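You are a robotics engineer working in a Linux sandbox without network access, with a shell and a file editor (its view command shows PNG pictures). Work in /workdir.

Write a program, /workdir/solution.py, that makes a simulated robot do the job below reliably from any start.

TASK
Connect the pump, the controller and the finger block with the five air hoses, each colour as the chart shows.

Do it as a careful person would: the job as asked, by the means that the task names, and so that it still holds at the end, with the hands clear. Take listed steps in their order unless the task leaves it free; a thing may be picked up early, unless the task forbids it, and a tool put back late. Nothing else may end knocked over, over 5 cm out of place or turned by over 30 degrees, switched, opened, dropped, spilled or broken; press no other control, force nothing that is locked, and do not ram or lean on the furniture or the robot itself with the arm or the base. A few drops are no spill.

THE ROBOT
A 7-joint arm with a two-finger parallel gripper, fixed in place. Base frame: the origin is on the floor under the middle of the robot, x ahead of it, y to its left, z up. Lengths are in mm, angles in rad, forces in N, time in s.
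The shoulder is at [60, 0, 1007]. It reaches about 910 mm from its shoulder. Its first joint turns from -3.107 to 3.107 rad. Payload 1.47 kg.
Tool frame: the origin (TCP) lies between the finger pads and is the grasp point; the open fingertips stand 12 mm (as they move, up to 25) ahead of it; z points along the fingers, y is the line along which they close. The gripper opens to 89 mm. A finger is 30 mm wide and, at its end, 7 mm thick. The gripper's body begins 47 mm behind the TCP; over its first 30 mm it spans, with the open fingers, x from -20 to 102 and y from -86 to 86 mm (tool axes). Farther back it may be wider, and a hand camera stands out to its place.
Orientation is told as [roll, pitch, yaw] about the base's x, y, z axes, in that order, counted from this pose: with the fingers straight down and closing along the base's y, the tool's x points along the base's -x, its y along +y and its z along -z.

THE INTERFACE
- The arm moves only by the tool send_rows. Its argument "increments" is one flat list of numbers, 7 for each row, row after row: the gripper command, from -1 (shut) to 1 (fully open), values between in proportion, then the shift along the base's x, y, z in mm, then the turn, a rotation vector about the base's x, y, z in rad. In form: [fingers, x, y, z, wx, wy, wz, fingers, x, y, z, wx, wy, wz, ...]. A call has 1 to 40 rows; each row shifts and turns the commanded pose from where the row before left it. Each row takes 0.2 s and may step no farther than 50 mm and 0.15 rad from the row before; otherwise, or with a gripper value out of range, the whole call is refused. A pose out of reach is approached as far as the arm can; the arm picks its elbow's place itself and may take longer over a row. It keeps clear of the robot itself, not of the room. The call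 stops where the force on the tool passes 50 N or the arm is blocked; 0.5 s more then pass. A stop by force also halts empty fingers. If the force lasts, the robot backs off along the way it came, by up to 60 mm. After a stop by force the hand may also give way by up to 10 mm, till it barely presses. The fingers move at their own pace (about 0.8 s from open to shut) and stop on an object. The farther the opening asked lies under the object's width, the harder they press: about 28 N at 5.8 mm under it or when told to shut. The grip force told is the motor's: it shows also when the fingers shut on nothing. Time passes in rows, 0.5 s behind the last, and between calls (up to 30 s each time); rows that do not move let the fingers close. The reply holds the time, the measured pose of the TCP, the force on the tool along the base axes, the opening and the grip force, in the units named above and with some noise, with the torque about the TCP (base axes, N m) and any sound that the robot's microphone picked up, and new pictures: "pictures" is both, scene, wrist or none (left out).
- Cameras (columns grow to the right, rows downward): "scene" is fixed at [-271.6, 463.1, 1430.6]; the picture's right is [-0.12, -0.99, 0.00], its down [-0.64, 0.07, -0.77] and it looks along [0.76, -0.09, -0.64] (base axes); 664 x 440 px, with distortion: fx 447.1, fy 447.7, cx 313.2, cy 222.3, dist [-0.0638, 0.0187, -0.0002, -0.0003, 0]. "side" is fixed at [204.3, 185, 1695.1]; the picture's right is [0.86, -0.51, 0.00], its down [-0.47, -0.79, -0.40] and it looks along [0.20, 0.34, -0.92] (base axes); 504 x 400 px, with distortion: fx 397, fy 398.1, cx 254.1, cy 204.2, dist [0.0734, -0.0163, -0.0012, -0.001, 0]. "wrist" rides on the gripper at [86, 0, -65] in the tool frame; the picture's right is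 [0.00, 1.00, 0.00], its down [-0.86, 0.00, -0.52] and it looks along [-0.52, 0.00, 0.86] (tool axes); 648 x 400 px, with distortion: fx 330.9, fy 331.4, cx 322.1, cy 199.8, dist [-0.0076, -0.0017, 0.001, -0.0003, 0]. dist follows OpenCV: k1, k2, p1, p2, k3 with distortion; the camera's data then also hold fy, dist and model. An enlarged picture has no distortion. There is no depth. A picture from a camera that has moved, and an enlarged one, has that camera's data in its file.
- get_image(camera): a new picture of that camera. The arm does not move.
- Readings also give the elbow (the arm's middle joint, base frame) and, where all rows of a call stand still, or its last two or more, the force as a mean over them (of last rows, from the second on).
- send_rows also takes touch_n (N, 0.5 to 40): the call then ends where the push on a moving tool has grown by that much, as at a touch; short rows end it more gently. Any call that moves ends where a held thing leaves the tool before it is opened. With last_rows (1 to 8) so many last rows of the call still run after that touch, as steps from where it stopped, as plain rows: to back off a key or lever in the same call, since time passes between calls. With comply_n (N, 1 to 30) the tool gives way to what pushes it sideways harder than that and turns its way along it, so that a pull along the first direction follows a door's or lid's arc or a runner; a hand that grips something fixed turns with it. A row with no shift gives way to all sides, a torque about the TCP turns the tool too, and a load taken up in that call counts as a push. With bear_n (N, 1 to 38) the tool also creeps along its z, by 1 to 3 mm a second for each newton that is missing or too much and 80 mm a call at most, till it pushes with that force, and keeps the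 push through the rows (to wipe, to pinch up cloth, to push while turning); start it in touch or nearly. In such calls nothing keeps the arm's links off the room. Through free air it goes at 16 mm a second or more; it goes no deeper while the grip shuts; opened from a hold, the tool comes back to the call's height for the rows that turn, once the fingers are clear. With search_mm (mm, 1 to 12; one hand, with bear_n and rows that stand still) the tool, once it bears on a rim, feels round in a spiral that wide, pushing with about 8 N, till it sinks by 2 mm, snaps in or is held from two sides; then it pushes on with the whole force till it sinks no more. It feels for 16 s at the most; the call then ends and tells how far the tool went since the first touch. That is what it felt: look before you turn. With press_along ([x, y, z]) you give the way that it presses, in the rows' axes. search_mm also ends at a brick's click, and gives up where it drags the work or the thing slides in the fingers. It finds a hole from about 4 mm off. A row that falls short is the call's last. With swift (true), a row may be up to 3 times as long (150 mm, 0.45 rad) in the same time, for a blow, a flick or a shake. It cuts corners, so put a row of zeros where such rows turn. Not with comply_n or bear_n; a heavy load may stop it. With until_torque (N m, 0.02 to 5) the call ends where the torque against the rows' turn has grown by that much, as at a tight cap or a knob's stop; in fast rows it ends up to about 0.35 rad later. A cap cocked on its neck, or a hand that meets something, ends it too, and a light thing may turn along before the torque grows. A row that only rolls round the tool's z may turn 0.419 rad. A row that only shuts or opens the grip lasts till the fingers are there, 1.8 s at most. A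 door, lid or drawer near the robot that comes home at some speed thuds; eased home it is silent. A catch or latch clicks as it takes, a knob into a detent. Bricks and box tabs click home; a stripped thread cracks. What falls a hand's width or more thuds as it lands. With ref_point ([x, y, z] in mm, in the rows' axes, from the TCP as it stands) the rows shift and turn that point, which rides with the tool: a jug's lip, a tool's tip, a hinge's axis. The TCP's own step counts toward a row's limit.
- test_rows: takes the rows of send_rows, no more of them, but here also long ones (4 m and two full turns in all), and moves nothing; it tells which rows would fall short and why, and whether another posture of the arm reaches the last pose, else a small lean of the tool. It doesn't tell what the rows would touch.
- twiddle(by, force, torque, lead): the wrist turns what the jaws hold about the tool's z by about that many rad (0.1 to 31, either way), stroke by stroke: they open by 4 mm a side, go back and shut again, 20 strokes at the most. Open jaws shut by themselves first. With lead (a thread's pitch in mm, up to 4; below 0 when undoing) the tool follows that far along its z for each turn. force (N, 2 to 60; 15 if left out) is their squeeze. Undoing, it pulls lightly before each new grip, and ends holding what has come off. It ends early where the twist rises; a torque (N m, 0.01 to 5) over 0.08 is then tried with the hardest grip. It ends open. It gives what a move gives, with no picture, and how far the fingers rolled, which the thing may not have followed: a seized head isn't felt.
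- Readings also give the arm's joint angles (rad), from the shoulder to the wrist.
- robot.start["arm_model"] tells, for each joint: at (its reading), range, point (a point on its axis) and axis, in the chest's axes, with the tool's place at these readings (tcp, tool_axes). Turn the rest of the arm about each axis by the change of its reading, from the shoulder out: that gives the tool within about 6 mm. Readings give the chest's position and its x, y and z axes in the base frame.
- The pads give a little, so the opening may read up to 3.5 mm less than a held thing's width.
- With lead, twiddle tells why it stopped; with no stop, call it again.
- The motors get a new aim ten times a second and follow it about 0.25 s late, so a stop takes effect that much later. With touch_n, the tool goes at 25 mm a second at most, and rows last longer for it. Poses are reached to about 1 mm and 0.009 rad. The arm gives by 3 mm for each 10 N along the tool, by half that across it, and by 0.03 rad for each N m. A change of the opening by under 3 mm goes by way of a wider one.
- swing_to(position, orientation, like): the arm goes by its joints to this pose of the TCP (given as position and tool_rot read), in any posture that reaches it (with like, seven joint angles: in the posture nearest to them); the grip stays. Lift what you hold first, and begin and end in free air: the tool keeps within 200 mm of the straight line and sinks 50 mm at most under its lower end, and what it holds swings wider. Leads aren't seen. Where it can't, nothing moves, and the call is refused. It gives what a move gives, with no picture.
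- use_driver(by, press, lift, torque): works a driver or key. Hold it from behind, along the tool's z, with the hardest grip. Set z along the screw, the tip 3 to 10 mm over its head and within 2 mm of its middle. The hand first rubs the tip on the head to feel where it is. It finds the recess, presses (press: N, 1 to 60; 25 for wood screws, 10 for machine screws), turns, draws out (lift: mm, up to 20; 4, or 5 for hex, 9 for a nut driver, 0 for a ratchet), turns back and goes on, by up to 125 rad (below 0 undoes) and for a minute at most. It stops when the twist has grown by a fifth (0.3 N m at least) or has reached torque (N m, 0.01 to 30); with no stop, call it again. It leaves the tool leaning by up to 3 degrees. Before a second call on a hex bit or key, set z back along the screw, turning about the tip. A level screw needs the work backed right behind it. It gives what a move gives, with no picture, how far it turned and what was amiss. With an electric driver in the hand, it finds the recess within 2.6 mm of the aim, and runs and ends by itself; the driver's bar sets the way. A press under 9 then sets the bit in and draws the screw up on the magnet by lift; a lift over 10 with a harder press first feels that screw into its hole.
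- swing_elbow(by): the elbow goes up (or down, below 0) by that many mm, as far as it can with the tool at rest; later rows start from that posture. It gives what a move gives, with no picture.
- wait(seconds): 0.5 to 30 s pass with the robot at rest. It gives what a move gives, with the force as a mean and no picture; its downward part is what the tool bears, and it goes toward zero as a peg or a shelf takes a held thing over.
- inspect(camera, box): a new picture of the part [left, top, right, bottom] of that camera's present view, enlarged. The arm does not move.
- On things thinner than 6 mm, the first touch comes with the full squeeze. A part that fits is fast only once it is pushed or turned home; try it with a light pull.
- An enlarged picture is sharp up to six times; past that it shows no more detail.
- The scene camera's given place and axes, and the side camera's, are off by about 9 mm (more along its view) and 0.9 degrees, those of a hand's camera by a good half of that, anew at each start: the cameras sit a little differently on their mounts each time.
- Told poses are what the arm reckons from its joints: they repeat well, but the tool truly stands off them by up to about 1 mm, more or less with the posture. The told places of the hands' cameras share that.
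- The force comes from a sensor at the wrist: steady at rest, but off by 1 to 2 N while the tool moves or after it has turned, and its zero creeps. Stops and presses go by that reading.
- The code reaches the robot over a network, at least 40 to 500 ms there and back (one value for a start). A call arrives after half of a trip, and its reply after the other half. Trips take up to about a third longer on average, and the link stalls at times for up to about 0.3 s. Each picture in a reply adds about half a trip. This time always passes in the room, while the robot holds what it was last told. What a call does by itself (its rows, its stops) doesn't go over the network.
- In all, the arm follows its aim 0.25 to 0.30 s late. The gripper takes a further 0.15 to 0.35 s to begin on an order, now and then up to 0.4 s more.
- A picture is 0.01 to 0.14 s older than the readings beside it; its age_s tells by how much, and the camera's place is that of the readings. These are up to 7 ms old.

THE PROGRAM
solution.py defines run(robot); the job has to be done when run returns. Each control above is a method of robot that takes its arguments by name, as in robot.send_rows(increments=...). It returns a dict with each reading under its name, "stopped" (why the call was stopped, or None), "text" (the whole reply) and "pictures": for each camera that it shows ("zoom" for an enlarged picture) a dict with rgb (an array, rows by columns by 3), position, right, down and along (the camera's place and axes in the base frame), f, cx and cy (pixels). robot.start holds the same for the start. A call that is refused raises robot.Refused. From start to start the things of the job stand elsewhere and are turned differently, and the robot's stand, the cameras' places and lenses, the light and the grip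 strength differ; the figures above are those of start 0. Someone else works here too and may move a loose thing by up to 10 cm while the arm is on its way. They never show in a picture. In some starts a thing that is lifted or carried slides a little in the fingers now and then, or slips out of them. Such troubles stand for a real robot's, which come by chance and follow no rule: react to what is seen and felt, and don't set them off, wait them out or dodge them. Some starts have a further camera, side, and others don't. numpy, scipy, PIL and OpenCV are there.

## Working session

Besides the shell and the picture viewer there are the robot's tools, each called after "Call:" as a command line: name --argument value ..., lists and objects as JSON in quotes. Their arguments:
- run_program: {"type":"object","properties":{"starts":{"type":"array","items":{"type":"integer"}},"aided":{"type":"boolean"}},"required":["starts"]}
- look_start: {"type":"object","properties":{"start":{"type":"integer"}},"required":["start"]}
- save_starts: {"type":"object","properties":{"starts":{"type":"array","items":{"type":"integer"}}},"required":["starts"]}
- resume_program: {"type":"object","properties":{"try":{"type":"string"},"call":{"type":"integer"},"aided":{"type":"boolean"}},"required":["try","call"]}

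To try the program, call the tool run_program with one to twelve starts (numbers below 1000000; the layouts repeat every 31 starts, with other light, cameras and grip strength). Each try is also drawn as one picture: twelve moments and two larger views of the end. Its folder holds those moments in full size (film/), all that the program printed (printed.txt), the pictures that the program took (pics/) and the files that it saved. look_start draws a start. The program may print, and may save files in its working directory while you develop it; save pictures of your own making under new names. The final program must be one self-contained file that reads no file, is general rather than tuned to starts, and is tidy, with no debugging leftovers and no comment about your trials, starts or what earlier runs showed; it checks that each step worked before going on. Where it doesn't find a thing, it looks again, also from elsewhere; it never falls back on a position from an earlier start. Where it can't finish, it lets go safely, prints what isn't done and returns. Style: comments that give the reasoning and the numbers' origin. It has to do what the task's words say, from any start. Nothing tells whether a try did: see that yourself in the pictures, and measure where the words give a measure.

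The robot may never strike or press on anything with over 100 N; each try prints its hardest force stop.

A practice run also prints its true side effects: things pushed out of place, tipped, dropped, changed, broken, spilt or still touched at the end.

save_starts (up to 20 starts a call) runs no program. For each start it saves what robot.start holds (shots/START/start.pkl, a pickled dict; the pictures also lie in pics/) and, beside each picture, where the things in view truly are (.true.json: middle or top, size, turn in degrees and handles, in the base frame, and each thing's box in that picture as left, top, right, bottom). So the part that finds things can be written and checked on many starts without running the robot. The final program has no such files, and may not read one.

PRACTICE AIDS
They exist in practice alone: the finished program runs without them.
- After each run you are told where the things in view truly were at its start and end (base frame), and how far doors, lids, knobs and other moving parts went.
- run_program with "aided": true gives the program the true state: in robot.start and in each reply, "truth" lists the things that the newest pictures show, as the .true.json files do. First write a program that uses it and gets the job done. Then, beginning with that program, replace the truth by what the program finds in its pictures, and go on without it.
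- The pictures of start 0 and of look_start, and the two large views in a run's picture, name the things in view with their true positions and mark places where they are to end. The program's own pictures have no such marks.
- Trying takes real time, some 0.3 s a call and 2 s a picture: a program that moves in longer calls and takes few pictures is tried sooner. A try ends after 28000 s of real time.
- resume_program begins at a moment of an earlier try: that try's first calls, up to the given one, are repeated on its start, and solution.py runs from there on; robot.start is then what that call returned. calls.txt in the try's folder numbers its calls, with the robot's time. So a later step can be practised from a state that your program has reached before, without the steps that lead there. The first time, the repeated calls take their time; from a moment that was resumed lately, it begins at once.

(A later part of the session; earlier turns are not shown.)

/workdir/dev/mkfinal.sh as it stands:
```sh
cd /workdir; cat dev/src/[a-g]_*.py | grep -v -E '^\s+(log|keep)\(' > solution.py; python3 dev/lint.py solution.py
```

Call:
run_program --starts '[243,182,207,183,184,185,187,188,189,192,193,194]'

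```text
start 243: the program ran to its end; ended at 838 s after 297 calls; force stops 0; side effects: none; picture: runs/042_start243/film.png
truly, at the start (base frame, mm): red air hose middle [214.0, 482.0, 746.0]; red hose plug middle [327.0, 539.0, 747.0], turned 124.0 degrees; red hose plug middle [351.0, 504.0, 748.0], turned 95.0 degrees; yellow air hose middle [289.0, 484.0, 744.0]; yellow hose plug middle [309.0, 623.0, 746.0], turned -18.0 degrees; yellow hose plug middle [366.0, 598.0, 746.0], turned -21.0 degrees; blue air hose middle [499.0, 221.0, 743.0]; blue hose plug middle [577.0, 335.0, 746.0], turned -44.0 degrees; blue hose plug middle [610.0, 302.0, 746.0], turned -44.0 degrees; green air hose middle [302.0, 388.0, 744.0]; green hose plug middle [392.0, 477.0, 747.0], turned -58.0 degrees; green hose plug middle [419.0, 470.0, 746.0], turned -49.0 degrees; white air hose middle [464.0, 324.0, 743.0]; white hose plug middle [544.0, 435.0, 746.0], turned -45.0 degrees; white hose plug middle [576.0, 403.0, 746.0], turned -45.0 degrees
truly, at the end (base frame, mm): red air hose middle [274.0, 565.0, 769.0]; red hose plug middle [312.0, 697.0, 785.0], turned 135.0 degrees; red hose plug middle [410.0, 598.0, 785.0], turned 136.0 degrees; yellow air hose middle [371.0, 502.0, 773.0]; yellow hose plug middle [343.0, 665.0, 785.0], turned -44.0 degrees; yellow hose plug middle [440.0, 569.0, 785.0], turned -45.0 degrees; blue air hose middle [466.0, 366.0, 767.0]; blue hose plug middle [476.0, 533.0, 785.0], turned -44.0 degrees; blue hose plug middle [628.0, 381.0, 785.0], turned -45.0 degrees; green air hose middle [489.0, 390.0, 772.0]; green hose plug middle [657.0, 351.0, 785.0], turned -47.0 degrees; green hose plug middle [505.0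, 503.0, 785.0], turned -44.0 degrees; white air hose middle [478.0, 344.0, 761.0]; white hose plug middle [535.0, 474.0, 785.0], turned -45.0 degrees; white hose plug middle [598.0, 410.0, 785.0], turned -45.0 degrees; hose chart middle [625.0, 687.0, 956.0], turned -52.0 degrees
All ten plugs are in their ports.

start 182: the program ran to its end; ended at 863 s after 334 calls; force stops 0; side effects: none; picture: runs/042_start182/film.png
truly, at the start (base frame, mm): red air hose middle [326.0, 344.0, 743.0]; red hose plug middle [416.0, 447.0, 746.0], turned -51.0 degrees; red hose plug middle [445.0, 411.0, 746.0], turned -51.0 degrees; yellow air hose middle [208.0, 362.0, 743.0]; yellow hose plug middle [309.0, 456.0, 746.0], turned -57.0 degrees; yellow hose plug middle [334.0, 417.0, 746.0], turned -57.0 degrees; blue air hose middle [456.0, 143.0, 744.0]; blue hose plug middle [583.0, 181.0, 747.0], turned -86.0 degrees; blue hose plug middle [593.0, 162.0, 746.0], turned -73.0 degrees; green air hose middle [413.0, 253.0, 743.0]; green hose plug middle [464.0, 380.0, 746.0], turned -31.0 degrees; green hose plug middle [504.0, 356.0, 746.0], turned -31.0 degrees; white air hose middle [487.0, 207.0, 744.0]; white hose plug middle [590.0, 301.0, 746.0], turned -56.0 degrees; white hose plug middle [612.0, 260.0, 746.0], turned -56.0 degrees
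truly, at the end (base frame, mm): red air hose middle [350.0, 404.0, 762.0]; red hose plug middle [383.0, 555.0, 784.0], turned -45.0 degrees; red hose plug middle [481.0, 457.0, 785.0], turned -45.0 degrees; yellow air hose middle [361.0, 393.0, 763.0]; yellow hose plug middle [414.0, 524.0, 785.0], turned -45.0 degrees; yellow hose plug middle [511.0, 427.0, 785.0], turned -45.0 degrees; blue air hose middle [545.0, 219.0, 767.0]; blue hose plug middle [546.0, 391.0, 785.0], turned -43.0 degrees; blue hose plug middle [699.0, 239.0, 785.0], turned -46.0 degrees; green air hose middle [558.0, 204.0, 767.0]; green hose plug middle [576.0, 362.0, 785.0], turned -45.0 degrees; green hose plug middle [728.0, 210.0, 785.0], turned -46.0 degrees; white air hose middle [535.0, 228.0, 765.0]; white hose plug middle [605.0, 332.0, 784.0], turned 135.0 degrees; white hose plug middle [669.0, 269.0, 785.0], turned 135.0 degrees; hose chart middle [732.0, 549.0, 956.0], turned -45.0 degrees
All ten plugs are in their ports.

start 207: the program ran to its end; ended at 780 s after 299 calls; force stops 0; side effects: none; picture: runs/042_start207/film.png
truly, at the start (base frame, mm): red air hose middle [326.0, -6.0, 745.0]; red hose plug middle [461.0, 55.0, 752.0], turned -75.0 degrees; red hose plug middle [457.0, -29.0, 747.0], turned -81.0 degrees; yellow air hose middle [394.0, 69.0, 743.0]; yellow hose plug middle [527.0, 100.0, 746.0], turned -84.0 degrees; yellow hose plug middle [532.0, 55.0, 746.0], turned -84.0 degrees; blue air hose middle [356.0, -299.0, 743.0]; blue hose plug middle [471.0, -223.0, 746.0], turned -66.0 degrees; blue hose plug middle [490.0, -265.0, 746.0], turned -66.0 degrees; green air hose middle [395.0, -18.0, 746.0]; green hose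 plug middle [533.0, 7.0, 746.0], turned -86.0 degrees; green hose plug middle [527.0, -62.0, 746.0], turned -101.0 degrees; white air hose middle [415.0, -93.0, 748.0]; white hose plug middle [550.0, -114.0, 746.0], turned -105.0 degrees; white hose plug middle [540.0, -146.0, 747.0], turned -106.0 degrees; hose chart middle [813.0, -56.0, 956.0], turned -94.0 degrees
truly, at the end (base frame, mm): red air hose middle [456.0, 95.0, 765.0]; red hose plug middle [563.0, 222.0, 785.0], turned -89.0 degrees; red hose plug middle [563.0, 83.0, 785.0], turned -88.0 degrees; yellow air hose middle [433.0, 114.0, 759.0]; yellow hose plug middle [563.0, 178.0, 785.0], turned -90.0 degrees; yellow hose plug middle [563.0, 41.0, 784.0], turned -91.0 degrees; blue air hose middle [439.0, -116.0, 765.0]; blue hose plug middle [563.0, -9.0, 785.0], turned -89.0 degrees; blue hose plug middle [563.0, -225.0, 785.0], turned -90.0 degrees; green air hose middle [465.0, -108.0, 768.0]; green hose plug middle [563.0, -50.0, 785.0], turned -91.0 degrees; green hose plug middle [563.0, -266.0, 785.0], turned -92.0 degrees; white air hose middle [459.0, -74.0, 763.0]; white hose plug middle [563.0, -93.0, 785.0], turned -91.0 degrees; white hose plug middle [563.0, -182.0, 785.0], turned -91.0 degrees; hose chart middle [813.0, -56.0, 956.0], turned -94.0 degrees
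All ten plugs are in their ports.

start 183: the program ran to its end; ended at 847 s after 289 calls; force stops 0; side effects: none; picture: runs/042_start183/film.png
truly, at the start (base frame, mm): red air hose middle [192.0, 457.0, 747.0]; red hose plug middle [328.0, 492.0, 747.0], turned -81.0 degrees; red hose plug middle [325.0, 431.0, 747.0], turned -92.0 degrees; yellow air hose middle [186.0, 410.0, 745.0]; yellow hose plug middle [230.0, 541.0, 746.0], turned -23.0 degrees; yellow hose plug middle [284.0, 507.0, 747.0], turned -43.0 degrees; blue air hose middle [552.0, 150.0, 743.0]; blue hose plug middle [604.0, 278.0, 746.0], turned -32.0 degrees; blue hose plug middle [643.0, 254.0, 746.0], turned -32.0 degrees; green air hose middle [275.0, 390.0, 743.0]; green hose plug middle [402.0, 439.0, 746.0], turned -75.0 degrees; green hose plug middle [412.0, 395.0, 746.0], turned -79.0 degrees; white air hose middle [402.0, 233.0, 743.0]; white hose plug middle [449.0, 362.0, 746.0], turned -29.0 degrees; white hose plug middle [489.0, 340.0, 746.0], turned -29.0 degrees
truly, at the end (base frame, mm): red air hose middle [283.0, 473.0, 764.0]; red hose plug middle [312.0, 626.0, 784.0], turned -45.0 degrees; red hose plug middle [410.0, 528.0, 785.0], turned -45.0 degrees; yellow air hose middle [293.0, 459.0, 764.0]; yellow hose plug middle [343.0, 595.0, 785.0], turned -45.0 degrees; yellow hose plug middle [440.0, 498.0, 784.0], turned -45.0 degrees; blue air hose middle [484.0, 285.0, 764.0]; blue hose plug middle [475.0, 462.0, 785.0], turned -44.0 degrees; blue hose plug middle [628.0, 310.0, 785.0], turned -45.0 degrees; green air hose middle [501.0, 285.0, 768.0]; green hose plug middle [658.0, 280.0, 785.0], turned -46.0 degrees; green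 hose plug middle [505.0, 433.0, 785.0], turned -44.0 degrees; white air hose middle [476.0, 275.0, 760.0]; white hose plug middle [535.0, 403.0, 785.0], turned -45.0 degrees; white hose plug middle [598.0, 340.0, 785.0], turned -45.0 degrees; vent riser middle [91.0, 727.0, 775.0], turned -45.0 degrees
All ten plugs are in their ports.

start 184: the simulator could not run this start; take another

start 185: the program ran to its end; ended at 875 s after 326 calls; force stops 0; side effects: none; picture: runs/042_start185/film.png
truly, at the start (base frame, mm): red air hose middle [267.0, 350.0, 743.0]; red hose plug middle [359.0, 451.0, 746.0], turned -52.0 degrees; red hose plug middle [388.0, 415.0, 746.0], turned -52.0 degrees; yellow air hose middle [179.0, 547.0, 743.0]; yellow hose plug middle [307.0, 598.0, 746.0], turned -78.0 degrees; yellow hose plug middle [317.0, 553.0, 746.0], turned -78.0 degrees; blue air hose middle [529.0, 101.0, 743.0]; blue hose plug middle [556.0, 236.0, 746.0], turned -21.0 degrees; blue hose plug middle [599.0, 219.0, 746.0], turned -21.0 degrees; green air hose middle [409.0, 260.0, 743.0]; green hose plug middle [449.0, 391.0, 746.0], turned -26.0 degrees; green hose plug middle [491.0, 371.0, 746.0], turned -26.0 degrees; white air hose middle [501.0, 196.0, 743.0]; white hose plug middle [532.0, 329.0, 746.0], turned -23.0 degrees; white hose plug middle [574.0, 312.0, 746.0], turned -23.0 degrees
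truly, at the end (base frame, mm): red air hose middle [301.0, 452.0, 761.0]; red hose plug middle [347.0, 591.0, 784.0], turned -45.0 degrees; red hose plug middle [446.0, 492.0, 784.0], turned -45.0 degrees; yellow air hose middle [336.0, 416.0, 763.0]; yellow hose plug middle [378.0, 559.0, 785.0], turned -45.0 degrees; yellow hose plug middle [475.0, 462.0, 785.0], turned -45.0 degrees; blue air hose middle [500.0, 261.0, 766.0]; blue hose plug middle [511.0, 427.0, 785.0], turned -44.0 degrees; blue hose plug middle [663.0, 274.0, 784.0], turned -45.0 degrees; green air hose middle [529.0, 233.0, 762.0]; green hose plug middle [540.0, 397.0, 785.0], turned -45.0 degrees; green hose plug middle [693.0, 245.0, 785.0], turned -46.0 degrees; white air hose middle [501.0, 249.0, 763.0]; white hose plug middle [570.0, 368.0, 785.0], turned -45.0 degrees; white hose plug middle [634.0, 304.0, 785.0], turned -45.0 degrees; hose chart middle [711.0, 574.0, 956.0], turned -48.0 degrees
All ten plugs are in their ports.

start 187: the simulator could not run this start; take another

start 188: the program ran to its end; ended at 687 s after 267 calls; force stops 0; side effects: none; picture: runs/042_start188/film.png
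truly, at the start (base frame, mm): red air hose middle [234.0, 342.0, 744.0]; red hose plug middle [346.0, 419.0, 746.0], turned -65.0 degrees; red hose plug middle [367.0, 377.0, 746.0], turned -66.0 degrees; yellow air hose middle [169.0, 381.0, 744.0]; yellow hose plug middle [236.0, 502.0, 746.0], turned -39.0 degrees; yellow hose plug middle [270.0, 472.0, 746.0], turned -38.0 degrees; blue air hose middle [526.0, 84.0, 743.0]; blue hose plug middle [591.0, 205.0, 746.0], turned -38.0 degrees; blue hose plug middle [628.0, 176.0, 746.0], turned -38.0 degrees; green air hose middle [336.0, 237.0, 743.0]; green hose plug middle [420.0, 345.0, 746.0], turned -47.0 degrees; green hose plug middle [452.0, 312.0, 746.0], turned -47.0 degrees; white air hose middle [427.0, 180.0, 743.0]; white hose plug middle [496.0, 298.0, 746.0], turned -40.0 degrees; white hose plug middle [531.0, 269.0, 746.0], turned -40.0 degrees; finger core middle [10.0, 583.0, 767.0], turned -45.0 degrees
truly, at the end (base frame, mm): red air hose middle [293.0, 398.0, 762.0]; red hose plug middle [312.0, 555.0, 785.0], turned -44.0 degrees; red hose plug middle [410.0, 457.0, 785.0], turned -45.0 degrees; yellow air hose middle [294.0, 400.0, 765.0]; yellow hose plug middle [440.0, 427.0, 785.0], turned -45.0 degrees; yellow hose plug middle [343.0, 524.0, 785.0], turned -45.0 degrees; blue air hose middle [468.0, 223.0, 767.0]; blue hose plug middle [476.0, 392.0, 785.0], turned -44.0 degrees; blue hose plug middle [628.0, 239.0, 785.0], turned -47.0 degrees; green air hose middle [493.0, 197.0, 768.0]; green hose plug middle [505.0, 362.0, 785.0], turned -44.0 degrees; green hose plug middle [658.0, 209.0, 785.0], turned -45.0 degrees; white air hose middle [470.0, 213.0, 771.0]; white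 hose plug middle [535.0, 333.0, 785.0], turned -45.0 degrees; white hose plug middle [598.0, 269.0, 785.0], turned -45.0 degrees; hose chart middle [629.0, 543.0, 956.0], turned -53.0 degrees
All ten plugs are in their ports.

start 189: the simulator could not run this start; take another

start 192: the program ran to its end; ended at 667 s after 245 calls; force stops 0; side effects: none; picture: runs/042_start192/film.png
truly, at the start (base frame, mm): red air hose middle [193.0, 362.0, 743.0]; red hose plug middle [297.0, 452.0, 746.0], turned -58.0 degrees; red hose plug middle [321.0, 413.0, 746.0], turned -58.0 degrees; yellow air hose middle [171.0, 479.0, 743.0]; yellow hose plug middle [245.0, 595.0, 746.0], turned -42.0 degrees; yellow hose plug middle [279.0, 564.0, 746.0], turned -42.0 degrees; blue air hose middle [441.0, 97.0, 743.0]; blue hose plug middle [505.0, 219.0, 746.0], turned -37.0 degrees; blue hose plug middle [541.0, 192.0, 746.0], turned -37.0 degrees; green air hose middle [301.0, 338.0, 743.0]; green hose plug middle [374.0, 458.0, 746.0], turned -54.0 degrees; green hose plug middle [401.0, 420.0, 746.0], turned -54.0 degrees; white air hose middle [426.0, 206.0, 743.0]; white hose plug middle [480.0, 332.0, 746.0], turned -33.0 degrees; white hose plug middle [519.0, 307.0, 746.0], turned -33.0 degrees
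truly, at the end (base frame, mm): red air hose middle [244.0, 440.0, 762.0]; red hose plug middle [277.0, 591.0, 785.0], turned -45.0 degrees; red hose plug middle [375.0, 492.0, 785.0], turned -45.0 degrees; yellow air hose middle [254.0, 429.0, 763.0]; yellow hose plug middle [308.0, 559.0, 784.0], turned -45.0 degrees; yellow hose plug middle [404.0, 463.0, 784.0], turned -46.0 degrees; blue air hose middle [451.0, 250.0, 763.0]; blue hose plug middle [440.0, 427.0, 785.0], turned -44.0 degrees; blue hose plug middle [593.0, 275.0, 785.0], turned -45.0 degrees; green air hose middle [469.0, 248.0, 767.0]; green hose plug middle [622.0, 245.0, 785.0], turned -47.0 degrees; green hose plug middle [470.0, 397.0, 785.0], turned -44.0 degrees; white air hose middle [432.0, 248.0, 760.0]; white hose plug middle [499.0, 368.0, 784.0], turned -45.0 degrees; white hose plug middle [563.0, 304.0, 784.0], turned -45.0 degrees; vent riser middle [55.0, 692.0, 775.0], turned -45.0 degrees
All ten plugs are in their ports.

start 193: the simulator could not run this start; take another

start 194: the program ran to its end; ended at 931 s after 312 calls; force stops 0; side effects: none; picture: runs/042_start194/film.png
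truly, at the start (base frame, mm): red air hose middle [260.0, 277.0, 746.0]; red hose plug middle [298.0, 404.0, 748.0], turned 169.0 degrees; red hose plug middle [334.0, 389.0, 746.0], turned 142.0 degrees; yellow air hose middle [151.0, 421.0, 743.0]; yellow hose plug middle [244.0, 523.0, 746.0], turned -52.0 degrees; yellow hose plug middle [272.0, 486.0, 746.0], turned -52.0 degrees; blue air hose middle [543.0, 88.0, 743.0]; blue hose plug middle [604.0, 212.0, 746.0], turned -36.0 degrees; blue hose plug middle [641.0, 185.0, 746.0], turned -36.0 degrees; green air hose middle [351.0, 259.0, 744.0]; green hose plug middle [444.0, 373.0, 746.0], turned -46.0 degrees; green hose plug middle [462.0, 322.0, 746.0], turned -42.0 degrees; white air hose middle [342.0, 190.0, 743.0]; white hose plug middle [402.0, 315.0, 746.0], turned -37.0 degrees; white hose plug middle [442.0, 284.0, 746.0], turned -37.0 degrees; finger core middle [10.0, 583.0, 767.0], turned -45.0 degrees
truly, at the end (base frame, mm): red air hose middle [277.0, 421.0, 769.0]; red hose plug middle [312.0, 555.0, 785.0], turned 135.0 degrees; red hose plug middle [410.0, 457.0, 785.0], turned 135.0 degrees; yellow air hose middle [299.0, 382.0, 763.0]; yellow hose plug middle [343.0, 524.0, 785.0], turned -45.0 degrees; yellow hose plug middle [440.0, 427.0, 784.0], turned -45.0 degrees; blue air hose middle [494.0, 212.0, 766.0]; blue hose plug middle [476.0, 391.0, 785.0], turned -43.0 degrees; blue hose plug middle [627.0, 239.0, 785.0], turned -45.0 degrees; green air hose middle [481.0, 216.0, 771.0]; green hose plug middle [505.0, 362.0, 785.0], turned -45.0 degrees; green hose plug middle [656.0, 209.0, 785.0], turned -48.0 degrees; white air hose middle [493.0, 206.0, 767.0]; white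 hose plug middle [534.0, 333.0, 785.0], turned -46.0 degrees; white hose plug middle [598.0, 269.0, 785.0], turned -45.0 degrees; hose chart middle [693.0, 494.0, 956.0], turned -39.0 degrees
All ten plugs are in their ports.
```

```bash
cd /workdir/runs; for s in 184 187 189 193; do d=042_start$s; echo "== $d"; ls -la --time-style=full-iso $d 2>/dev/null | head -12; ls $d/pics 2>/dev/null | wc -l; ls -lt --time-style=full-iso $d/pics 2>/dev/null | sed -n '2,3p;$p'; tail -3 $d/calls.txt 2>/dev/null; cat $d/printed.txt 2>/dev/null; done; for d in 042_start*; do echo $d $(ls -lt --time-style=full-iso $d/pics | sed -n '$p' | awk '{print $7}') $(ls -lt --time-style=full-iso $d/pics | sed -n '2p' | awk '{print $7, $9}'); done; free -m; cat /sys/fs/cgroup/memory.events /sys/fs/cgroup/memory.max /sys/fs/cgroup/memory.peak 2>/dev/null; df -h /workdir /tmp; du -sh /workdir/runs
```

```text
== 042_start184
total 112
drwxr-xr-x   4 agent agent  4096 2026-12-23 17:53:24.072175828 +0000 .
drwxr-xr-x 119 agent agent  4096 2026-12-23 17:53:47.988176702 +0000 ..
drwxr-xr-x   2 agent agent  4096 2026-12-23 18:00:21.816191096 +0000 .link
drwxr-xr-x   2 agent agent  4096 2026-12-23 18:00:21.800191096 +0000 pics
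-rw-r--r--   1 agent agent     0 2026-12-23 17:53:24.057288165 +0000 printed.txt
-rw-r--r--   1 agent agent 96414 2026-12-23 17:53:23.453942220 +0000 solution.py
64
-rw-r--r-- 1 agent agent    275 1970-01-01 00:00:00.000000000 +0000 000_scene.json
-rw-r--r-- 1 agent agent 477849 1970-01-01 00:00:00.000000000 +0000 000_scene.png
-rw-r--r-- 1 agent agent 331445 1970-01-01 00:00:00.000000000 +0000 092_wrist.png
== 042_start187
total 112
drwxr-xr-x   4 agent agent  4096 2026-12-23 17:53:47.716176692 +0000 .
drwxr-xr-x 119 agent agent  4096 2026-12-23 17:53:47.988176702 +0000 ..
drwxr-xr-x   2 agent agent  4096 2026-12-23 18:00:09.648190652 +0000 .link
drwxr-xr-x   2 agent agent  4096 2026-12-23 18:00:09.644394770 +0000 pics
-rw-r--r--   1 agent agent     0 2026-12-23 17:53:47.504176685 +0000 printed.txt
-rw-r--r--   1 agent agent 96414 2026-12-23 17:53:46.922335562 +0000 solution.py
66
-rw-r--r-- 1 agent agent    276 1970-01-01 00:00:00.000000000 +0000 000_scene.json
-rw-r--r-- 1 agent agent 398810 1970-01-01 00:00:00.000000000 +0000 000_scene.png
-rw-r--r-- 1 agent agent 388287 1970-01-01 00:00:00.000000000 +0000 087_wrist.png
== 042_start189
total 112
drwxr-xr-x   4 agent agent  4096 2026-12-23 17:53:02.380175035 +0000 .
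drwxr-xr-x 119 agent agent  4096 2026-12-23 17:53:47.988176702 +0000 ..
drwxr-xr-x   2 agent agent  4096 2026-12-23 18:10:20.772680344 +0000 .link
drwxr-xr-x   2 agent agent  4096 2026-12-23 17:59:53.543235679 +0000 pics
-rw-r--r--   1 agent agent     0 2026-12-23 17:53:02.366636097 +0000 printed.txt
-rw-r--r--   1 agent agent 96414 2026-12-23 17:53:01.752829154 +0000 solution.py
70
-rw-r--r-- 1 agent agent    276 1970-01-01 00:00:00.000000000 +0000 000_scene.json
-rw-r--r-- 1 agent agent 390861 1970-01-01 00:00:00.000000000 +0000 000_scene.png
-rw-r--r-- 1 agent agent 375428 1970-01-01 00:00:00.000000000 +0000 095_zoom.png
== 042_start193
total 112
drwxr-xr-x   4 agent agent  4096 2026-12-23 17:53:02.280175032 +0000 .
drwxr-xr-x 119 agent agent  4096 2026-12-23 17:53:47.988176702 +0000 ..
drwxr-xr-x   2 agent agent  4096 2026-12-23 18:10:20.774060683 +0000 .link
drwxr-xr-x   2 agent agent  4096 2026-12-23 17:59:52.830958882 +0000 pics
-rw-r--r--   1 agent agent     0 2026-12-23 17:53:02.270212663 +0000 printed.txt
-rw-r--r--   1 agent agent 96414 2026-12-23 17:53:01.604112523 +0000 solution.py
72
-rw-r--r-- 1 agent agent    275 1970-01-01 00:00:00.000000000 +0000 000_scene.json
-rw-r--r-- 1 agent agent 440992 1970-01-01 00:00:00.000000000 +0000 000_scene.png
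-rw-r--r-- 1 agent agent 381226 1970-01-01 00:00:00.000000000 +0000 088_zoom.png
042_start182 00:00:00.000000000 00:00:00.000000000 000_scene.json
042_start183 00:00:00.000000000 00:00:00.000000000 000_scene.json
042_start184 00:00:00.000000000 00:00:00.000000000 000_scene.json
042_start185 00:00:00.000000000 00:00:00.000000000 000_scene.json
042_start187 00:00:00.000000000 00:00:00.000000000 000_scene.json
042_start188 00:00:00.000000000 00:00:00.000000000 000_scene.json
042_start189 00:00:00.000000000 00:00:00.000000000 000_scene.json
042_start192 00:00:00.000000000 00:00:00.000000000 000_scene.json
042_start193 00:00:00.000000000 00:00:00.000000000 000_scene.json
042_start194 00:00:00.000000000 00:00:00.000000000 000_scene.json
042_start207 00:00:00.000000000 00:00:00.000000000 000_scene.json
042_start243 00:00:00.000000000 00:00:00.000000000 000_scene.json
               total        used        free      shared  buff/cache   available
Mem:            3984         383        3430          13         411        3600
Swap:              0           0           0
Filesystem      Size  Used Avail Use% Mounted on
/dev/vda        252G   11G   71G  13% /
/dev/vda        252G   11G   71G  13% /
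8.8G	/workdir/runs
```

```bash
cd /workdir/dev; mv src src_new; cp -r src_042 src; python3 t76.py > /tmp/old.txt; rm -r src; mv src_new src; diff <(grep -v -E "^(step|import)" /tmp/old.txt) <(grep -v -E "^(step|import)" /tmp/new.txt) && echo identical; tail -1 /tmp/old.txt; cd ..; sh dev/mkfinal.sh; awk 'length>120' solution.py | wc -l; grep -n -E "open\(|log\(|keep\(|pickle|truth" solution.py; cp solution.py dev/final_d.py; cp -r dev/src dev/src_043; grep -n "#" solution.py | grep -i -E "start|trial|run[s ]|earlier|tried|test|debug"
```

```text
identical
step         peak 378 MB, now 151772 kB anon 82900 kB, t 68.7
unused top: []
unused attrs: set()
1740 lines
0
394:        if j - i < 3 or np.cross(span, drops[a])[2] <= 0:    # seen from the front, u runs to the right
655:        # Unless the pictures say otherwise, it lies low and as steep as supposed. Its hose cannot run into the boxes.
1389:        # Looks that also differ across the row tell the height of hoses that run along it.
```

Call:
run_program --starts '[215,218,220,224,195,197,198,199,200,201,202,205]'

```text
start 215: the program ran to its end; ended at 547 s after 251 calls; force stops 0; side effects: none; picture: runs/043_start215/film.png
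truly, at the start (base frame, mm): red air hose middle [179.0, 416.0, 744.0]; red hose plug middle [270.0, 517.0, 746.0], turned -50.0 degrees; red hose plug middle [300.0, 482.0, 746.0], turned -56.0 degrees; yellow air hose middle [116.0, 355.0, 747.0]; yellow hose plug middle [118.0, 499.0, 747.0], turned -4.0 degrees; yellow hose plug middle [188.0, 470.0, 747.0], turned -23.0 degrees; blue air hose middle [362.0, 211.0, 743.0]; blue hose plug middle [470.0, 297.0, 746.0], turned -61.0 degrees; blue hose plug middle [492.0, 257.0, 746.0], turned -61.0 degrees; green air hose middle [259.0, 324.0, 744.0]; green hose plug middle [323.0, 450.0, 746.0], turned -34.0 degrees; green hose plug middle [360.0, 413.0, 747.0], turned -37.0 degrees; white air hose middle [256.0, 365.0, 748.0]; white hose plug middle [395.0, 375.0, 746.0], turned -92.0 degrees; white hose plug middle [382.0, 310.0, 746.0], turned -104.0 degrees; finger core middle [-61.0, 653.0, 767.0], turned -45.0 degrees
truly, at the end (base frame, mm): red air hose middle [209.0, 475.0, 765.0]; red hose plug middle [241.0, 626.0, 785.0], turned -45.0 degrees; red hose plug middle [339.0, 528.0, 784.0], turned -45.0 degrees; yellow air hose middle [220.0, 463.0, 763.0]; yellow hose plug middle [272.0, 595.0, 785.0], turned -45.0 degrees; yellow hose plug middle [369.0, 498.0, 785.0], turned -46.0 degrees; blue air hose middle [402.0, 292.0, 767.0]; blue hose plug middle [405.0, 462.0, 785.0], turned -44.0 degrees; blue hose plug middle [557.0, 310.0, 785.0], turned -45.0 degrees; green air hose middle [419.0, 272.0, 762.0]; green hose plug middle [434.0, 433.0, 785.0], turned -45.0 degrees; green hose plug middle [587.0, 280.0, 785.0], turned -46.0 degrees; white air hose middle [397.0, 283.0, 763.0]; white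 hose plug middle [464.0, 403.0, 785.0], turned -45.0 degrees; white hose plug middle [528.0, 340.0, 785.0], turned -46.0 degrees; vent riser middle [20.0, 727.0, 775.0], turned -45.0 degrees
All ten plugs are in their ports.

start 218: the program ran to its end; ended at 813 s after 323 calls; force stops 0; side effects: none; picture: runs/043_start218/film.png
truly, at the start (base frame, mm): red air hose middle [159.0, 442.0, 743.0]; red hose plug middle [276.0, 514.0, 746.0], turned -68.0 degrees; red hose plug middle [293.0, 471.0, 746.0], turned -68.0 degrees; yellow air hose middle [53.0, 466.0, 743.0]; yellow hose plug middle [170.0, 538.0, 746.0], turned -68.0 degrees; yellow hose plug middle [187.0, 495.0, 746.0], turned -68.0 degrees; blue air hose middle [427.0, 195.0, 743.0]; blue hose plug middle [531.0, 282.0, 746.0], turned -59.0 degrees; blue hose plug middle [552.0, 254.0, 746.0], turned -60.0 degrees; green air hose middle [293.0, 345.0, 743.0]; green hose plug middle [363.0, 463.0, 746.0], turned -40.0 degrees; green hose plug middle [398.0, 433.0, 746.0], turned -40.0 degrees; white air hose middle [318.0, 254.0, 744.0]; white hose plug middle [404.0, 356.0, 748.0], turned 145.0 degrees; white hose plug middle [436.0, 313.0, 746.0], turned 112.0 degrees
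truly, at the end (base frame, mm): red air hose middle [211.0, 475.0, 763.0]; red hose plug middle [241.0, 626.0, 785.0], turned -45.0 degrees; red hose plug middle [339.0, 528.0, 784.0], turned -45.0 degrees; yellow air hose middle [224.0, 458.0, 763.0]; yellow hose plug middle [272.0, 595.0, 785.0], turned -45.0 degrees; yellow hose plug middle [369.0, 498.0, 785.0], turned -45.0 degrees; blue air hose middle [392.0, 298.0, 766.0]; blue hose plug middle [405.0, 463.0, 785.0], turned -44.0 degrees; blue hose plug middle [557.0, 310.0, 784.0], turned -45.0 degrees; green air hose middle [423.0, 268.0, 763.0]; green hose plug middle [434.0, 433.0, 785.0], turned -45.0 degrees; green hose plug middle [587.0, 280.0, 785.0], turned -45.0 degrees; white air hose middle [397.0, 291.0, 766.0]; white hose plug middle [464.0, 403.0, 785.0], turned 135.0 degrees; white hose plug middle [527.0, 339.0, 784.0], turned 134.0 degrees; vent riser middle [20.0, 727.0, 775.0], turned -45.0 degrees
All ten plugs are in their ports.

start 220: the program ran to its end; ended at 716 s after 332 calls; force stops 0; side effects: none; picture: runs/043_start220/film.png
truly, at the start (base frame, mm): red air hose middle [228.0, 389.0, 743.0]; red hose plug middle [298.0, 507.0, 746.0], turned -40.0 degrees; red hose plug middle [333.0, 477.0, 746.0], turned -40.0 degrees; yellow air hose middle [136.0, 443.0, 743.0]; yellow hose plug middle [203.0, 563.0, 746.0], turned -39.0 degrees; yellow hose plug middle [239.0, 534.0, 746.0], turned -39.0 degrees; blue air hose middle [398.0, 214.0, 743.0]; blue hose plug middle [496.0, 311.0, 746.0], turned -55.0 degrees; blue hose plug middle [522.0, 273.0, 746.0], turned -55.0 degrees; green air hose middle [298.0, 327.0, 743.0]; green hose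 plug middle [377.0, 439.0, 746.0], turned -45.0 degrees; green hose plug middle [410.0, 407.0, 746.0], turned -45.0 degrees; white air hose middle [351.0, 270.0, 743.0]; white hose plug middle [434.0, 379.0, 746.0], turned -47.0 degrees; white hose plug middle [465.0, 346.0, 746.0], turned -47.0 degrees; finger core middle [-61.0, 653.0, 767.0], turned -45.0 degrees
truly, at the end (base frame, mm): red air hose middle [206.0, 476.0, 764.0]; red hose plug middle [241.0, 626.0, 784.0], turned -45.0 degrees; red hose plug middle [340.0, 528.0, 785.0], turned -45.0 degrees; yellow air hose middle [220.0, 463.0, 764.0]; yellow hose plug middle [272.0, 595.0, 785.0], turned -45.0 degrees; yellow hose plug middle [369.0, 498.0, 785.0], turned -45.0 degrees; blue air hose middle [402.0, 291.0, 767.0]; blue hose plug middle [405.0, 462.0, 785.0], turned -44.0 degrees; blue hose plug middle [557.0, 310.0, 785.0], turned -45.0 degrees; green air hose middle [415.0, 276.0, 767.0]; green hose plug middle [434.0, 433.0, 785.0], turned -45.0 degrees; green hose plug middle [587.0, 280.0, 785.0], turned -46.0 degrees; white air hose middle [394.0, 287.0, 761.0]; white hose plug middle [464.0, 403.0, 785.0], turned -45.0 degrees; white hose plug middle [528.0, 340.0, 785.0], turned -45.0 degrees; vent riser middle [20.0, 727.0, 775.0], turned -45.0 degrees
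All ten plugs are in their ports.

start 224: the program ran to its end; ended at 925 s after 385 calls; force stops 0; side effects: none; picture: runs/043_start224/film.png
truly, at the start (base frame, mm): red air hose middle [327.0, 383.0, 743.0]; red hose plug middle [412.0, 488.0, 746.0], turned -48.0 degrees; red hose plug middle [446.0, 457.0, 746.0], turned -49.0 degrees; yellow air hose middle [200.0, 394.0, 744.0]; yellow hose plug middle [274.0, 507.0, 748.0], turned 150.0 degrees; yellow hose plug middle [299.0, 481.0, 746.0], turned 128.0 degrees; blue air hose middle [585.0, 96.0, 743.0]; blue hose plug middle [617.0, 229.0, 746.0], turned -23.0 degrees; blue hose plug middle [659.0, 211.0, 746.0], turned -23.0 degrees; green air hose middle [365.0, 289.0, 743.0]; green hose plug middle [446.0, 400.0, 746.0], turned -46.0 degrees; green hose plug middle [478.0, 367.0, 746.0], turned -46.0 degrees; white air hose middle [477.0, 208.0, 743.0]; white hose plug middle [511.0, 341.0, 746.0], turned -24.0 degrees; white hose plug middle [553.0, 323.0, 746.0], turned -24.0 degrees; hose chart middle [681.0, 556.0, 956.0], turned -47.0 degrees
truly, at the end (base frame, mm): red air hose middle [311.0, 456.0, 763.0]; red hose plug middle [446.0, 492.0, 785.0], turned -45.0 degrees; red hose plug middle [347.0, 590.0, 784.0], turned -44.0 degrees; yellow air hose middle [341.0, 425.0, 768.0]; yellow hose plug middle [378.0, 559.0, 784.0], turned 135.0 degrees; yellow hose plug middle [475.0, 463.0, 785.0], turned 135.0 degrees; blue air hose middle [511.0, 271.0, 767.0]; blue hose plug middle [663.0, 275.0, 785.0], turned -45.0 degrees; blue hose plug middle [511.0, 427.0, 785.0], turned -44.0 degrees; green air hose middle [527.0, 234.0, 766.0]; green hose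 plug middle [540.0, 397.0, 785.0], turned -44.0 degrees; green hose plug middle [693.0, 245.0, 785.0], turned -46.0 degrees; white air hose middle [496.0, 257.0, 762.0]; white hose plug middle [570.0, 368.0, 784.0], turned -45.0 degrees; white hose plug middle [634.0, 304.0, 785.0], turned -45.0 degrees; vent riser middle [126.0, 692.0, 775.0], turned -45.0 degrees
All ten plugs are in their ports.

start 195: the program ran to its end; ended at 615 s after 282 calls; force stops 0; side effects: none; picture: runs/043_start195/film.png
truly, at the start (base frame, mm): red air hose middle [158.0, 503.0, 743.0]; red hose plug middle [268.0, 586.0, 746.0], turned -62.0 degrees; red hose plug middle [289.0, 545.0, 746.0], turned -62.0 degrees; yellow air hose middle [80.0, 617.0, 743.0]; yellow hose plug middle [193.0, 695.0, 746.0], turned -65.0 degrees; yellow hose plug middle [213.0, 653.0, 746.0], turned -65.0 degrees; blue air hose middle [392.0, 280.0, 743.0]; blue hose plug middle [501.0, 364.0, 746.0], turned -62.0 degrees; blue hose plug middle [522.0, 324.0, 746.0], turned -62.0 degrees; green air hose middle [260.0, 454.0, 743.0]; green hose plug middle [360.0, 548.0, 746.0], turned -56.0 degrees; green hose plug middle [385.0, 510.0, 746.0], turned -56.0 degrees; white air hose middle [239.0, 317.0, 743.0]; white hose plug middle [307.0, 436.0, 746.0], turned -39.0 degrees; white hose plug middle [343.0, 407.0, 746.0], turned -39.0 degrees
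truly, at the end (base frame, mm): red air hose middle [209.0, 545.0, 762.0]; red hose plug middle [241.0, 696.0, 785.0], turned -44.0 degrees; red hose plug middle [340.0, 598.0, 785.0], turned -45.0 degrees; yellow air hose middle [219.0, 534.0, 763.0]; yellow hose plug middle [273.0, 665.0, 785.0], turned -45.0 degrees; yellow hose plug middle [369.0, 569.0, 785.0], turned -45.0 degrees; blue air hose middle [405.0, 361.0, 763.0]; blue hose plug middle [405.0, 533.0, 785.0], turned -44.0 degrees; blue hose plug middle [557.0, 381.0, 784.0], turned -46.0 degrees; green air hose middle [418.0, 355.0, 773.0]; green hose plug middle [587.0, 351.0, 784.0], turned -46.0 degrees; green hose plug middle [434.0, 503.0, 785.0], turned -45.0 degrees; white air hose middle [405.0, 345.0, 762.0]; white hose plug middle [464.0, 474.0, 784.0], turned -45.0 degrees; white hose plug middle [528.0, 410.0, 784.0], turned -45.0 degrees; vent riser middle [20.0, 798.0, 775.0], turned -45.0 degrees
All ten plugs are in their ports.

start 197: the program ran to its end; ended at 494 s after 228 calls; force stops 0; side effects: none; picture: runs/043_start197/film.png
truly, at the start (base frame, mm): red air hose middle [226.0, 334.0, 743.0]; red hose plug middle [322.0, 432.0, 746.0], turned -54.0 degrees; red hose plug middle [349.0, 395.0, 746.0], turned -54.0 degrees; yellow air hose middle [135.0, 506.0, 743.0]; yellow hose plug middle [261.0, 563.0, 746.0], turned -76.0 degrees; yellow hose plug middle [272.0, 518.0, 746.0], turned -76.0 degrees; blue air hose middle [492.0, 47.0, 743.0]; blue hose plug middle [528.0, 180.0, 746.0], turned -25.0 degrees; blue hose plug middle [569.0, 161.0, 746.0], turned -25.0 degrees; green air hose middle [292.0, 275.0, 743.0]; green hose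 plug middle [387.0, 374.0, 746.0], turned -54.0 degrees; green hose plug middle [415.0, 337.0, 746.0], turned -54.0 degrees; white air hose middle [401.0, 152.0, 743.0]; white hose plug middle [473.0, 269.0, 746.0], turned -41.0 degrees; white hose plug middle [508.0, 239.0, 746.0], turned -41.0 degrees; finger core middle [10.0, 583.0, 767.0], turned -45.0 degrees
truly, at the end (base frame, mm): red air hose middle [269.0, 413.0, 762.0]; red hose plug middle [312.0, 555.0, 785.0], turned -45.0 degrees; red hose plug middle [410.0, 457.0, 785.0], turned -45.0 degrees; yellow air hose middle [301.0, 380.0, 765.0]; yellow hose plug middle [343.0, 524.0, 785.0], turned -44.0 degrees; yellow hose plug middle [440.0, 427.0, 785.0], turned -45.0 degrees; blue air hose middle [485.0, 215.0, 765.0]; blue hose plug middle [475.0, 392.0, 785.0], turned -44.0 degrees; blue hose plug middle [628.0, 239.0, 785.0], turned -46.0 degrees; green air hose middle [501.0, 214.0, 767.0]; green hose plug middle [657.0, 210.0, 785.0], turned -47.0 degrees; green hose plug middle [505.0, 362.0, 785.0], turned -45.0 degrees; white air hose middle [485.0, 196.0, 762.0]; white hose plug middle [534.0, 332.0, 785.0], turned -45.0 degrees; white hose plug middle [598.0, 269.0, 785.0], turned -45.0 degrees; vent riser middle [91.0, 656.0, 775.0], turned -45.0 degrees
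All ten plugs are in their ports.

start 198: the program ran to its end; ended at 803 s after 317 calls; force stops 0; side effects: none; picture: runs/043_start198/film.png
truly, at the start (base frame, mm): red air hose middle [235.0, 383.0, 743.0]; red hose plug middle [332.0, 479.0, 746.0], turned -55.0 degrees; red hose plug middle [358.0, 442.0, 746.0], turned -55.0 degrees; yellow air hose middle [120.0, 455.0, 743.0]; yellow hose plug middle [245.0, 513.0, 746.0], turned -75.0 degrees; yellow hose plug middle [257.0, 468.0, 746.0], turned -75.0 degrees; blue air hose middle [408.0, 174.0, 744.0]; blue hose plug middle [540.0, 210.0, 746.0], turned -85.0 degrees; blue hose plug middle [544.0, 179.0, 747.0], turned -79.0 degrees; green air hose middle [308.0, 304.0, 743.0]; green hose plug middle [383.0, 419.0, 746.0], turned -43.0 degrees; green hose plug middle [417.0, 387.0, 746.0], turned -43.0 degrees; white air hose middle [393.0, 162.0, 747.0]; white hose plug middle [381.0, 301.0, 746.0], turned 1.0 degrees; white hose plug middle [439.0, 290.0, 747.0], turned -7.0 degrees; finger core middle [-25.0, 618.0, 767.0], turned -45.0 degrees
truly, at the end (base frame, mm): red air hose middle [242.0, 441.0, 764.0]; red hose plug middle [277.0, 591.0, 785.0], turned -45.0 degrees; red hose plug middle [375.0, 492.0, 785.0], turned -46.0 degrees; yellow air hose middle [255.0, 428.0, 763.0]; yellow hose plug middle [308.0, 560.0, 784.0], turned -46.0 degrees; yellow hose plug middle [404.0, 463.0, 785.0], turned -46.0 degrees; blue air hose middle [443.0, 257.0, 771.0]; blue hose plug middle [440.0, 427.0, 785.0], turned -45.0 degrees; blue hose plug middle [593.0, 275.0, 785.0], turned -45.0 degrees; green air hose middle [456.0, 234.0, 771.0]; green hose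 plug middle [470.0, 397.0, 785.0], turned -45.0 degrees; green hose plug middle [622.0, 245.0, 785.0], turned -45.0 degrees; white air hose middle [424.0, 267.0, 762.0]; white hose plug middle [500.0, 368.0, 785.0], turned -44.0 degrees; white hose plug middle [563.0, 304.0, 785.0], turned -45.0 degrees; vent riser middle [55.0, 692.0, 775.0], turned -45.0 degrees
All ten plugs are in their ports.

start 199: the program ran to its end; ended at 563 s after 258 calls; force stops 0; side effects: none; picture: runs/043_start199/film.png
truly, at the start (base frame, mm): red air hose middle [221.0, 364.0, 743.0]; red hose plug middle [295.0, 479.0, 746.0], turned -42.0 degrees; red hose plug middle [329.0, 448.0, 746.0], turned -42.0 degrees; yellow air hose middle [152.0, 402.0, 743.0]; yellow hose plug middle [212.0, 526.0, 746.0], turned -36.0 degrees; yellow hose plug middle [250.0, 499.0, 746.0], turned -36.0 degrees; blue air hose middle [392.0, 137.0, 743.0]; blue hose plug middle [498.0, 226.0, 746.0], turned -60.0 degrees; blue hose plug middle [521.0, 186.0, 746.0], turned -60.0 degrees; green air hose middle [325.0, 324.0, 743.0]; green hose plug middle [415.0, 433.0, 746.0], turned -50.0 degrees; green hose plug middle [438.0, 392.0, 746.0], turned -41.0 degrees; white air hose middle [313.0, 239.0, 744.0]; white hose plug middle [369.0, 363.0, 746.0], turned -34.0 degrees; white hose plug middle [412.0, 337.0, 746.0], turned -36.0 degrees; finger core middle [-25.0, 618.0, 767.0], turned -45.0 degrees
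truly, at the end (base frame, mm): red air hose middle [253.0, 436.0, 763.0]; red hose plug middle [277.0, 590.0, 785.0], turned -44.0 degrees; red hose plug middle [375.0, 492.0, 785.0], turned -45.0 degrees; yellow air hose middle [260.0, 433.0, 767.0]; yellow hose plug middle [404.0, 463.0, 785.0], turned -46.0 degrees; yellow hose plug middle [307.0, 559.0, 785.0], turned -45.0 degrees; blue air hose middle [438.0, 255.0, 764.0]; blue hose plug middle [440.0, 427.0, 784.0], turned -45.0 degrees; blue hose plug middle [593.0, 274.0, 785.0], turned -45.0 degrees; green air hose middle [450.0, 241.0, 765.0]; green hose plug middle [470.0, 398.0, 785.0], turned -45.0 degrees; green hose plug middle [622.0, 245.0, 784.0], turned -46.0 degrees; white air hose middle [436.0, 243.0, 761.0]; white hose plug middle [499.0, 368.0, 784.0], turned -45.0 degrees; white hose plug middle [563.0, 304.0, 785.0], turned -45.0 degrees; vent riser middle [55.0, 692.0, 775.0], turned -45.0 degrees
All ten plugs are in their ports.

start 200: the program ran to its end; ended at 553 s after 259 calls; force stops 0; side effects: none; picture: runs/043_start200/film.png
truly, at the start (base frame, mm): red air hose middle [265.0, 402.0, 743.0]; red hose plug middle [346.0, 513.0, 746.0], turned -46.0 degrees; red hose plug middle [378.0, 480.0, 746.0], turned -46.0 degrees; yellow air hose middle [156.0, 538.0, 743.0]; yellow hose plug middle [275.0, 606.0, 746.0], turned -70.0 degrees; yellow hose plug middle [291.0, 563.0, 746.0], turned -70.0 degrees; blue air hose middle [467.0, 201.0, 743.0]; blue hose plug middle [581.0, 278.0, 746.0], turned -66.0 degrees; blue hose plug middle [600.0, 236.0, 746.0], turned -66.0 degrees; green air hose middle [368.0, 310.0, 745.0]; green hose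 plug middle [403.0, 442.0, 746.0], turned -20.0 degrees; green hose plug middle [436.0, 429.0, 746.0], turned -22.0 degrees; white air hose middle [371.0, 277.0, 745.0]; white hose plug middle [488.0, 351.0, 747.0], turned -70.0 degrees; white hose plug middle [513.0, 279.0, 746.0], turned -78.0 degrees; hose chart middle [644.0, 624.0, 956.0], turned -42.0 degrees
truly, at the end (base frame, mm): red air hose middle [280.0, 474.0, 763.0]; red hose plug middle [312.0, 626.0, 785.0], turned -45.0 degrees; red hose plug middle [410.0, 527.0, 785.0], turned -44.0 degrees; yellow air hose middle [290.0, 463.0, 764.0]; yellow hose plug middle [343.0, 594.0, 785.0], turned -43.0 degrees; yellow hose plug middle [440.0, 498.0, 785.0], turned -45.0 degrees; blue air hose middle [483.0, 286.0, 764.0]; blue hose plug middle [476.0, 462.0, 785.0], turned -44.0 degrees; blue hose plug middle [628.0, 310.0, 785.0], turned -45.0 degrees; green air hose middle [500.0, 285.0, 767.0]; green hose plug middle [657.0, 280.0, 785.0], turned -47.0 degrees; green hose plug middle [505.0, 433.0, 785.0], turned -44.0 degrees; white air hose middle [482.0, 269.0, 764.0]; white hose plug middle [535.0, 403.0, 785.0], turned -45.0 degrees; white hose plug middle [598.0, 339.0, 785.0], turned -44.0 degrees; vent riser middle [91.0, 727.0, 775.0], turned -45.0 degrees
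All ten plugs are in their ports.

start 201: the program ran to its end; ended at 539 s after 248 calls; force stops 0; side effects: none; picture: runs/043_start201/film.png
truly, at the start (base frame, mm): red air hose middle [229.0, 411.0, 743.0]; red hose plug middle [280.0, 539.0, 746.0], turned -31.0 degrees; red hose plug middle [319.0, 515.0, 746.0], turned -31.0 degrees; yellow air hose middle [90.0, 538.0, 743.0]; yellow hose plug middle [195.0, 627.0, 746.0], turned -60.0 degrees; yellow hose plug middle [219.0, 587.0, 746.0], turned -60.0 degrees; blue air hose middle [411.0, 196.0, 743.0]; blue hose plug middle [507.0, 295.0, 746.0], turned -54.0 degrees; blue hose plug middle [534.0, 258.0, 746.0], turned -54.0 degrees; green air hose middle [301.0, 324.0, 743.0]; green hose plug middle [375.0, 439.0, 746.0], turned -42.0 degrees; green hose plug middle [409.0, 408.0, 746.0], turned -42.0 degrees; white air hose middle [290.0, 223.0, 743.0]; white hose plug middle [368.0, 337.0, 746.0], turned -44.0 degrees; white hose plug middle [401.0, 305.0, 746.0], turned -44.0 degrees; hose chart middle [591.0, 627.0, 956.0], turned -48.0 degrees
truly, at the end (base frame, mm): red air hose middle [205.0, 478.0, 763.0]; red hose plug middle [241.0, 626.0, 785.0], turned -44.0 degrees; red hose plug middle [340.0, 527.0, 784.0], turned -45.0 degrees; yellow air hose middle [219.0, 464.0, 764.0]; yellow hose plug middle [272.0, 595.0, 785.0], turned -45.0 degrees; yellow hose plug middle [369.0, 498.0, 784.0], turned -45.0 degrees; blue air hose middle [403.0, 291.0, 765.0]; blue hose plug middle [405.0, 463.0, 785.0], turned -45.0 degrees; blue hose plug middle [557.0, 310.0, 785.0], turned -45.0 degrees; green air hose middle [415.0, 276.0, 766.0]; green hose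 plug middle [434.0, 433.0, 785.0], turned -45.0 degrees; green hose plug middle [587.0, 280.0, 785.0], turned -45.0 degrees; white air hose middle [400.0, 280.0, 762.0]; white hose plug middle [464.0, 403.0, 785.0], turned -45.0 degrees; white hose plug middle [528.0, 340.0, 784.0], turned -45.0 degrees; vent riser middle [20.0, 727.0, 775.0], turned -45.0 degrees
All ten plugs are in their ports.

start 202: the program ran to its end; ended at 611 s after 283 calls; force stops 0; side effects: none; picture: runs/043_start202/film.png
truly, at the start (base frame, mm): red air hose middle [193.0, 350.0, 743.0]; red hose plug middle [256.0, 472.0, 746.0], turned -37.0 degrees; red hose plug middle [293.0, 444.0, 746.0], turned -37.0 degrees; yellow air hose middle [131.0, 469.0, 743.0]; yellow hose plug middle [187.0, 594.0, 746.0], turned -34.0 degrees; yellow hose plug middle [225.0, 568.0, 746.0], turned -34.0 degrees; blue air hose middle [358.0, 152.0, 743.0]; blue hose plug middle [432.0, 268.0, 746.0], turned -42.0 degrees; blue hose plug middle [466.0, 237.0, 746.0], turned -42.0 degrees; green air hose middle [298.0, 351.0, 744.0]; green hose plug middle [339.0, 487.0, 746.0], turned -25.0 degrees; green hose plug middle [375.0, 459.0, 746.0], turned -23.0 degrees; white air hose middle [288.0, 267.0, 744.0]; white hose plug middle [395.0, 350.0, 746.0], turned -60.0 degrees; white hose plug middle [416.0, 317.0, 746.0], turned -62.0 degrees
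truly, at the end (base frame, mm): red air hose middle [209.0, 475.0, 763.0]; red hose plug middle [241.0, 626.0, 785.0], turned -45.0 degrees; red hose plug middle [340.0, 528.0, 785.0], turned -45.0 degrees; yellow air hose middle [219.0, 464.0, 763.0]; yellow hose plug middle [273.0, 595.0, 785.0], turned -45.0 degrees; yellow hose plug middle [369.0, 498.0, 785.0], turned -45.0 degrees; blue air hose middle [404.0, 292.0, 765.0]; blue hose plug middle [405.0, 462.0, 785.0], turned -44.0 degrees; blue hose plug middle [557.0, 310.0, 785.0], turned -46.0 degrees; green air hose middle [419.0, 271.0, 764.0]; green hose plug middle [435.0, 433.0, 785.0], turned -44.0 degrees; green hose plug middle [587.0, 280.0, 785.0], turned -47.0 degrees; white air hose middle [404.0, 276.0, 761.0]; white hose plug middle [464.0, 403.0, 785.0], turned -45.0 degrees; white hose plug middle [528.0, 340.0, 785.0], turned -45.0 degrees; vent riser middle [20.0, 727.0, 775.0], turned -45.0 degrees
All ten plugs are in their ports.

start 205: the program ran to its end; ended at 601 s after 241 calls; force stops 0; side effects: none; picture: runs/043_start205/film.png
truly, at the start (base frame, mm): red air hose middle [238.0, 408.0, 743.0]; red hose plug middle [363.0, 466.0, 746.0], turned -74.0 degrees; red hose plug middle [375.0, 422.0, 746.0], turned -74.0 degrees; yellow air hose middle [183.0, 491.0, 743.0]; yellow hose plug middle [290.0, 577.0, 746.0], turned -61.0 degrees; yellow hose plug middle [313.0, 536.0, 746.0], turned -61.0 degrees; blue air hose middle [494.0, 146.0, 743.0]; blue hose plug middle [599.0, 236.0, 746.0], turned -59.0 degrees; blue hose plug middle [622.0, 197.0, 746.0], turned -59.0 degrees; green air hose middle [366.0, 322.0, 743.0]; green hose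 plug middle [481.0, 398.0, 746.0], turned -66.0 degrees; green hose plug middle [500.0, 356.0, 746.0], turned -66.0 degrees; white air hose middle [424.0, 207.0, 743.0]; white hose plug middle [526.0, 299.0, 746.0], turned -57.0 degrees; white hose plug middle [551.0, 260.0, 746.0], turned -57.0 degrees; vent riser middle [126.0, 692.0, 775.0], turned -45.0 degrees
truly, at the end (base frame, mm): red air hose middle [315.0, 439.0, 763.0]; red hose plug middle [348.0, 590.0, 785.0], turned -44.0 degrees; red hose plug middle [446.0, 492.0, 785.0], turned -45.0 degrees; yellow air hose middle [325.0, 428.0, 764.0]; yellow hose plug middle [379.0, 559.0, 785.0], turned -44.0 degrees; yellow hose plug middle [475.0, 463.0, 785.0], turned -45.0 degrees; blue air hose middle [506.0, 256.0, 766.0]; blue hose plug middle [511.0, 427.0, 785.0], turned -44.0 degrees; blue hose plug middle [663.0, 275.0, 785.0], turned -45.0 degrees; green air hose middle [523.0, 241.0, 766.0]; green hose plug middle [540.0, 397.0, 784.0], turned -45.0 degrees; green hose plug middle [693.0, 245.0, 785.0], turned -46.0 degrees; white air hose middle [498.0, 254.0, 761.0]; white hose plug middle [570.0, 368.0, 785.0], turned -45.0 degrees; white hose plug middle [634.0, 304.0, 785.0], turned -46.0 degrees; hose chart middle [685.0, 552.0, 956.0], turned -53.0 degrees
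All ten plugs are in their ports.
```

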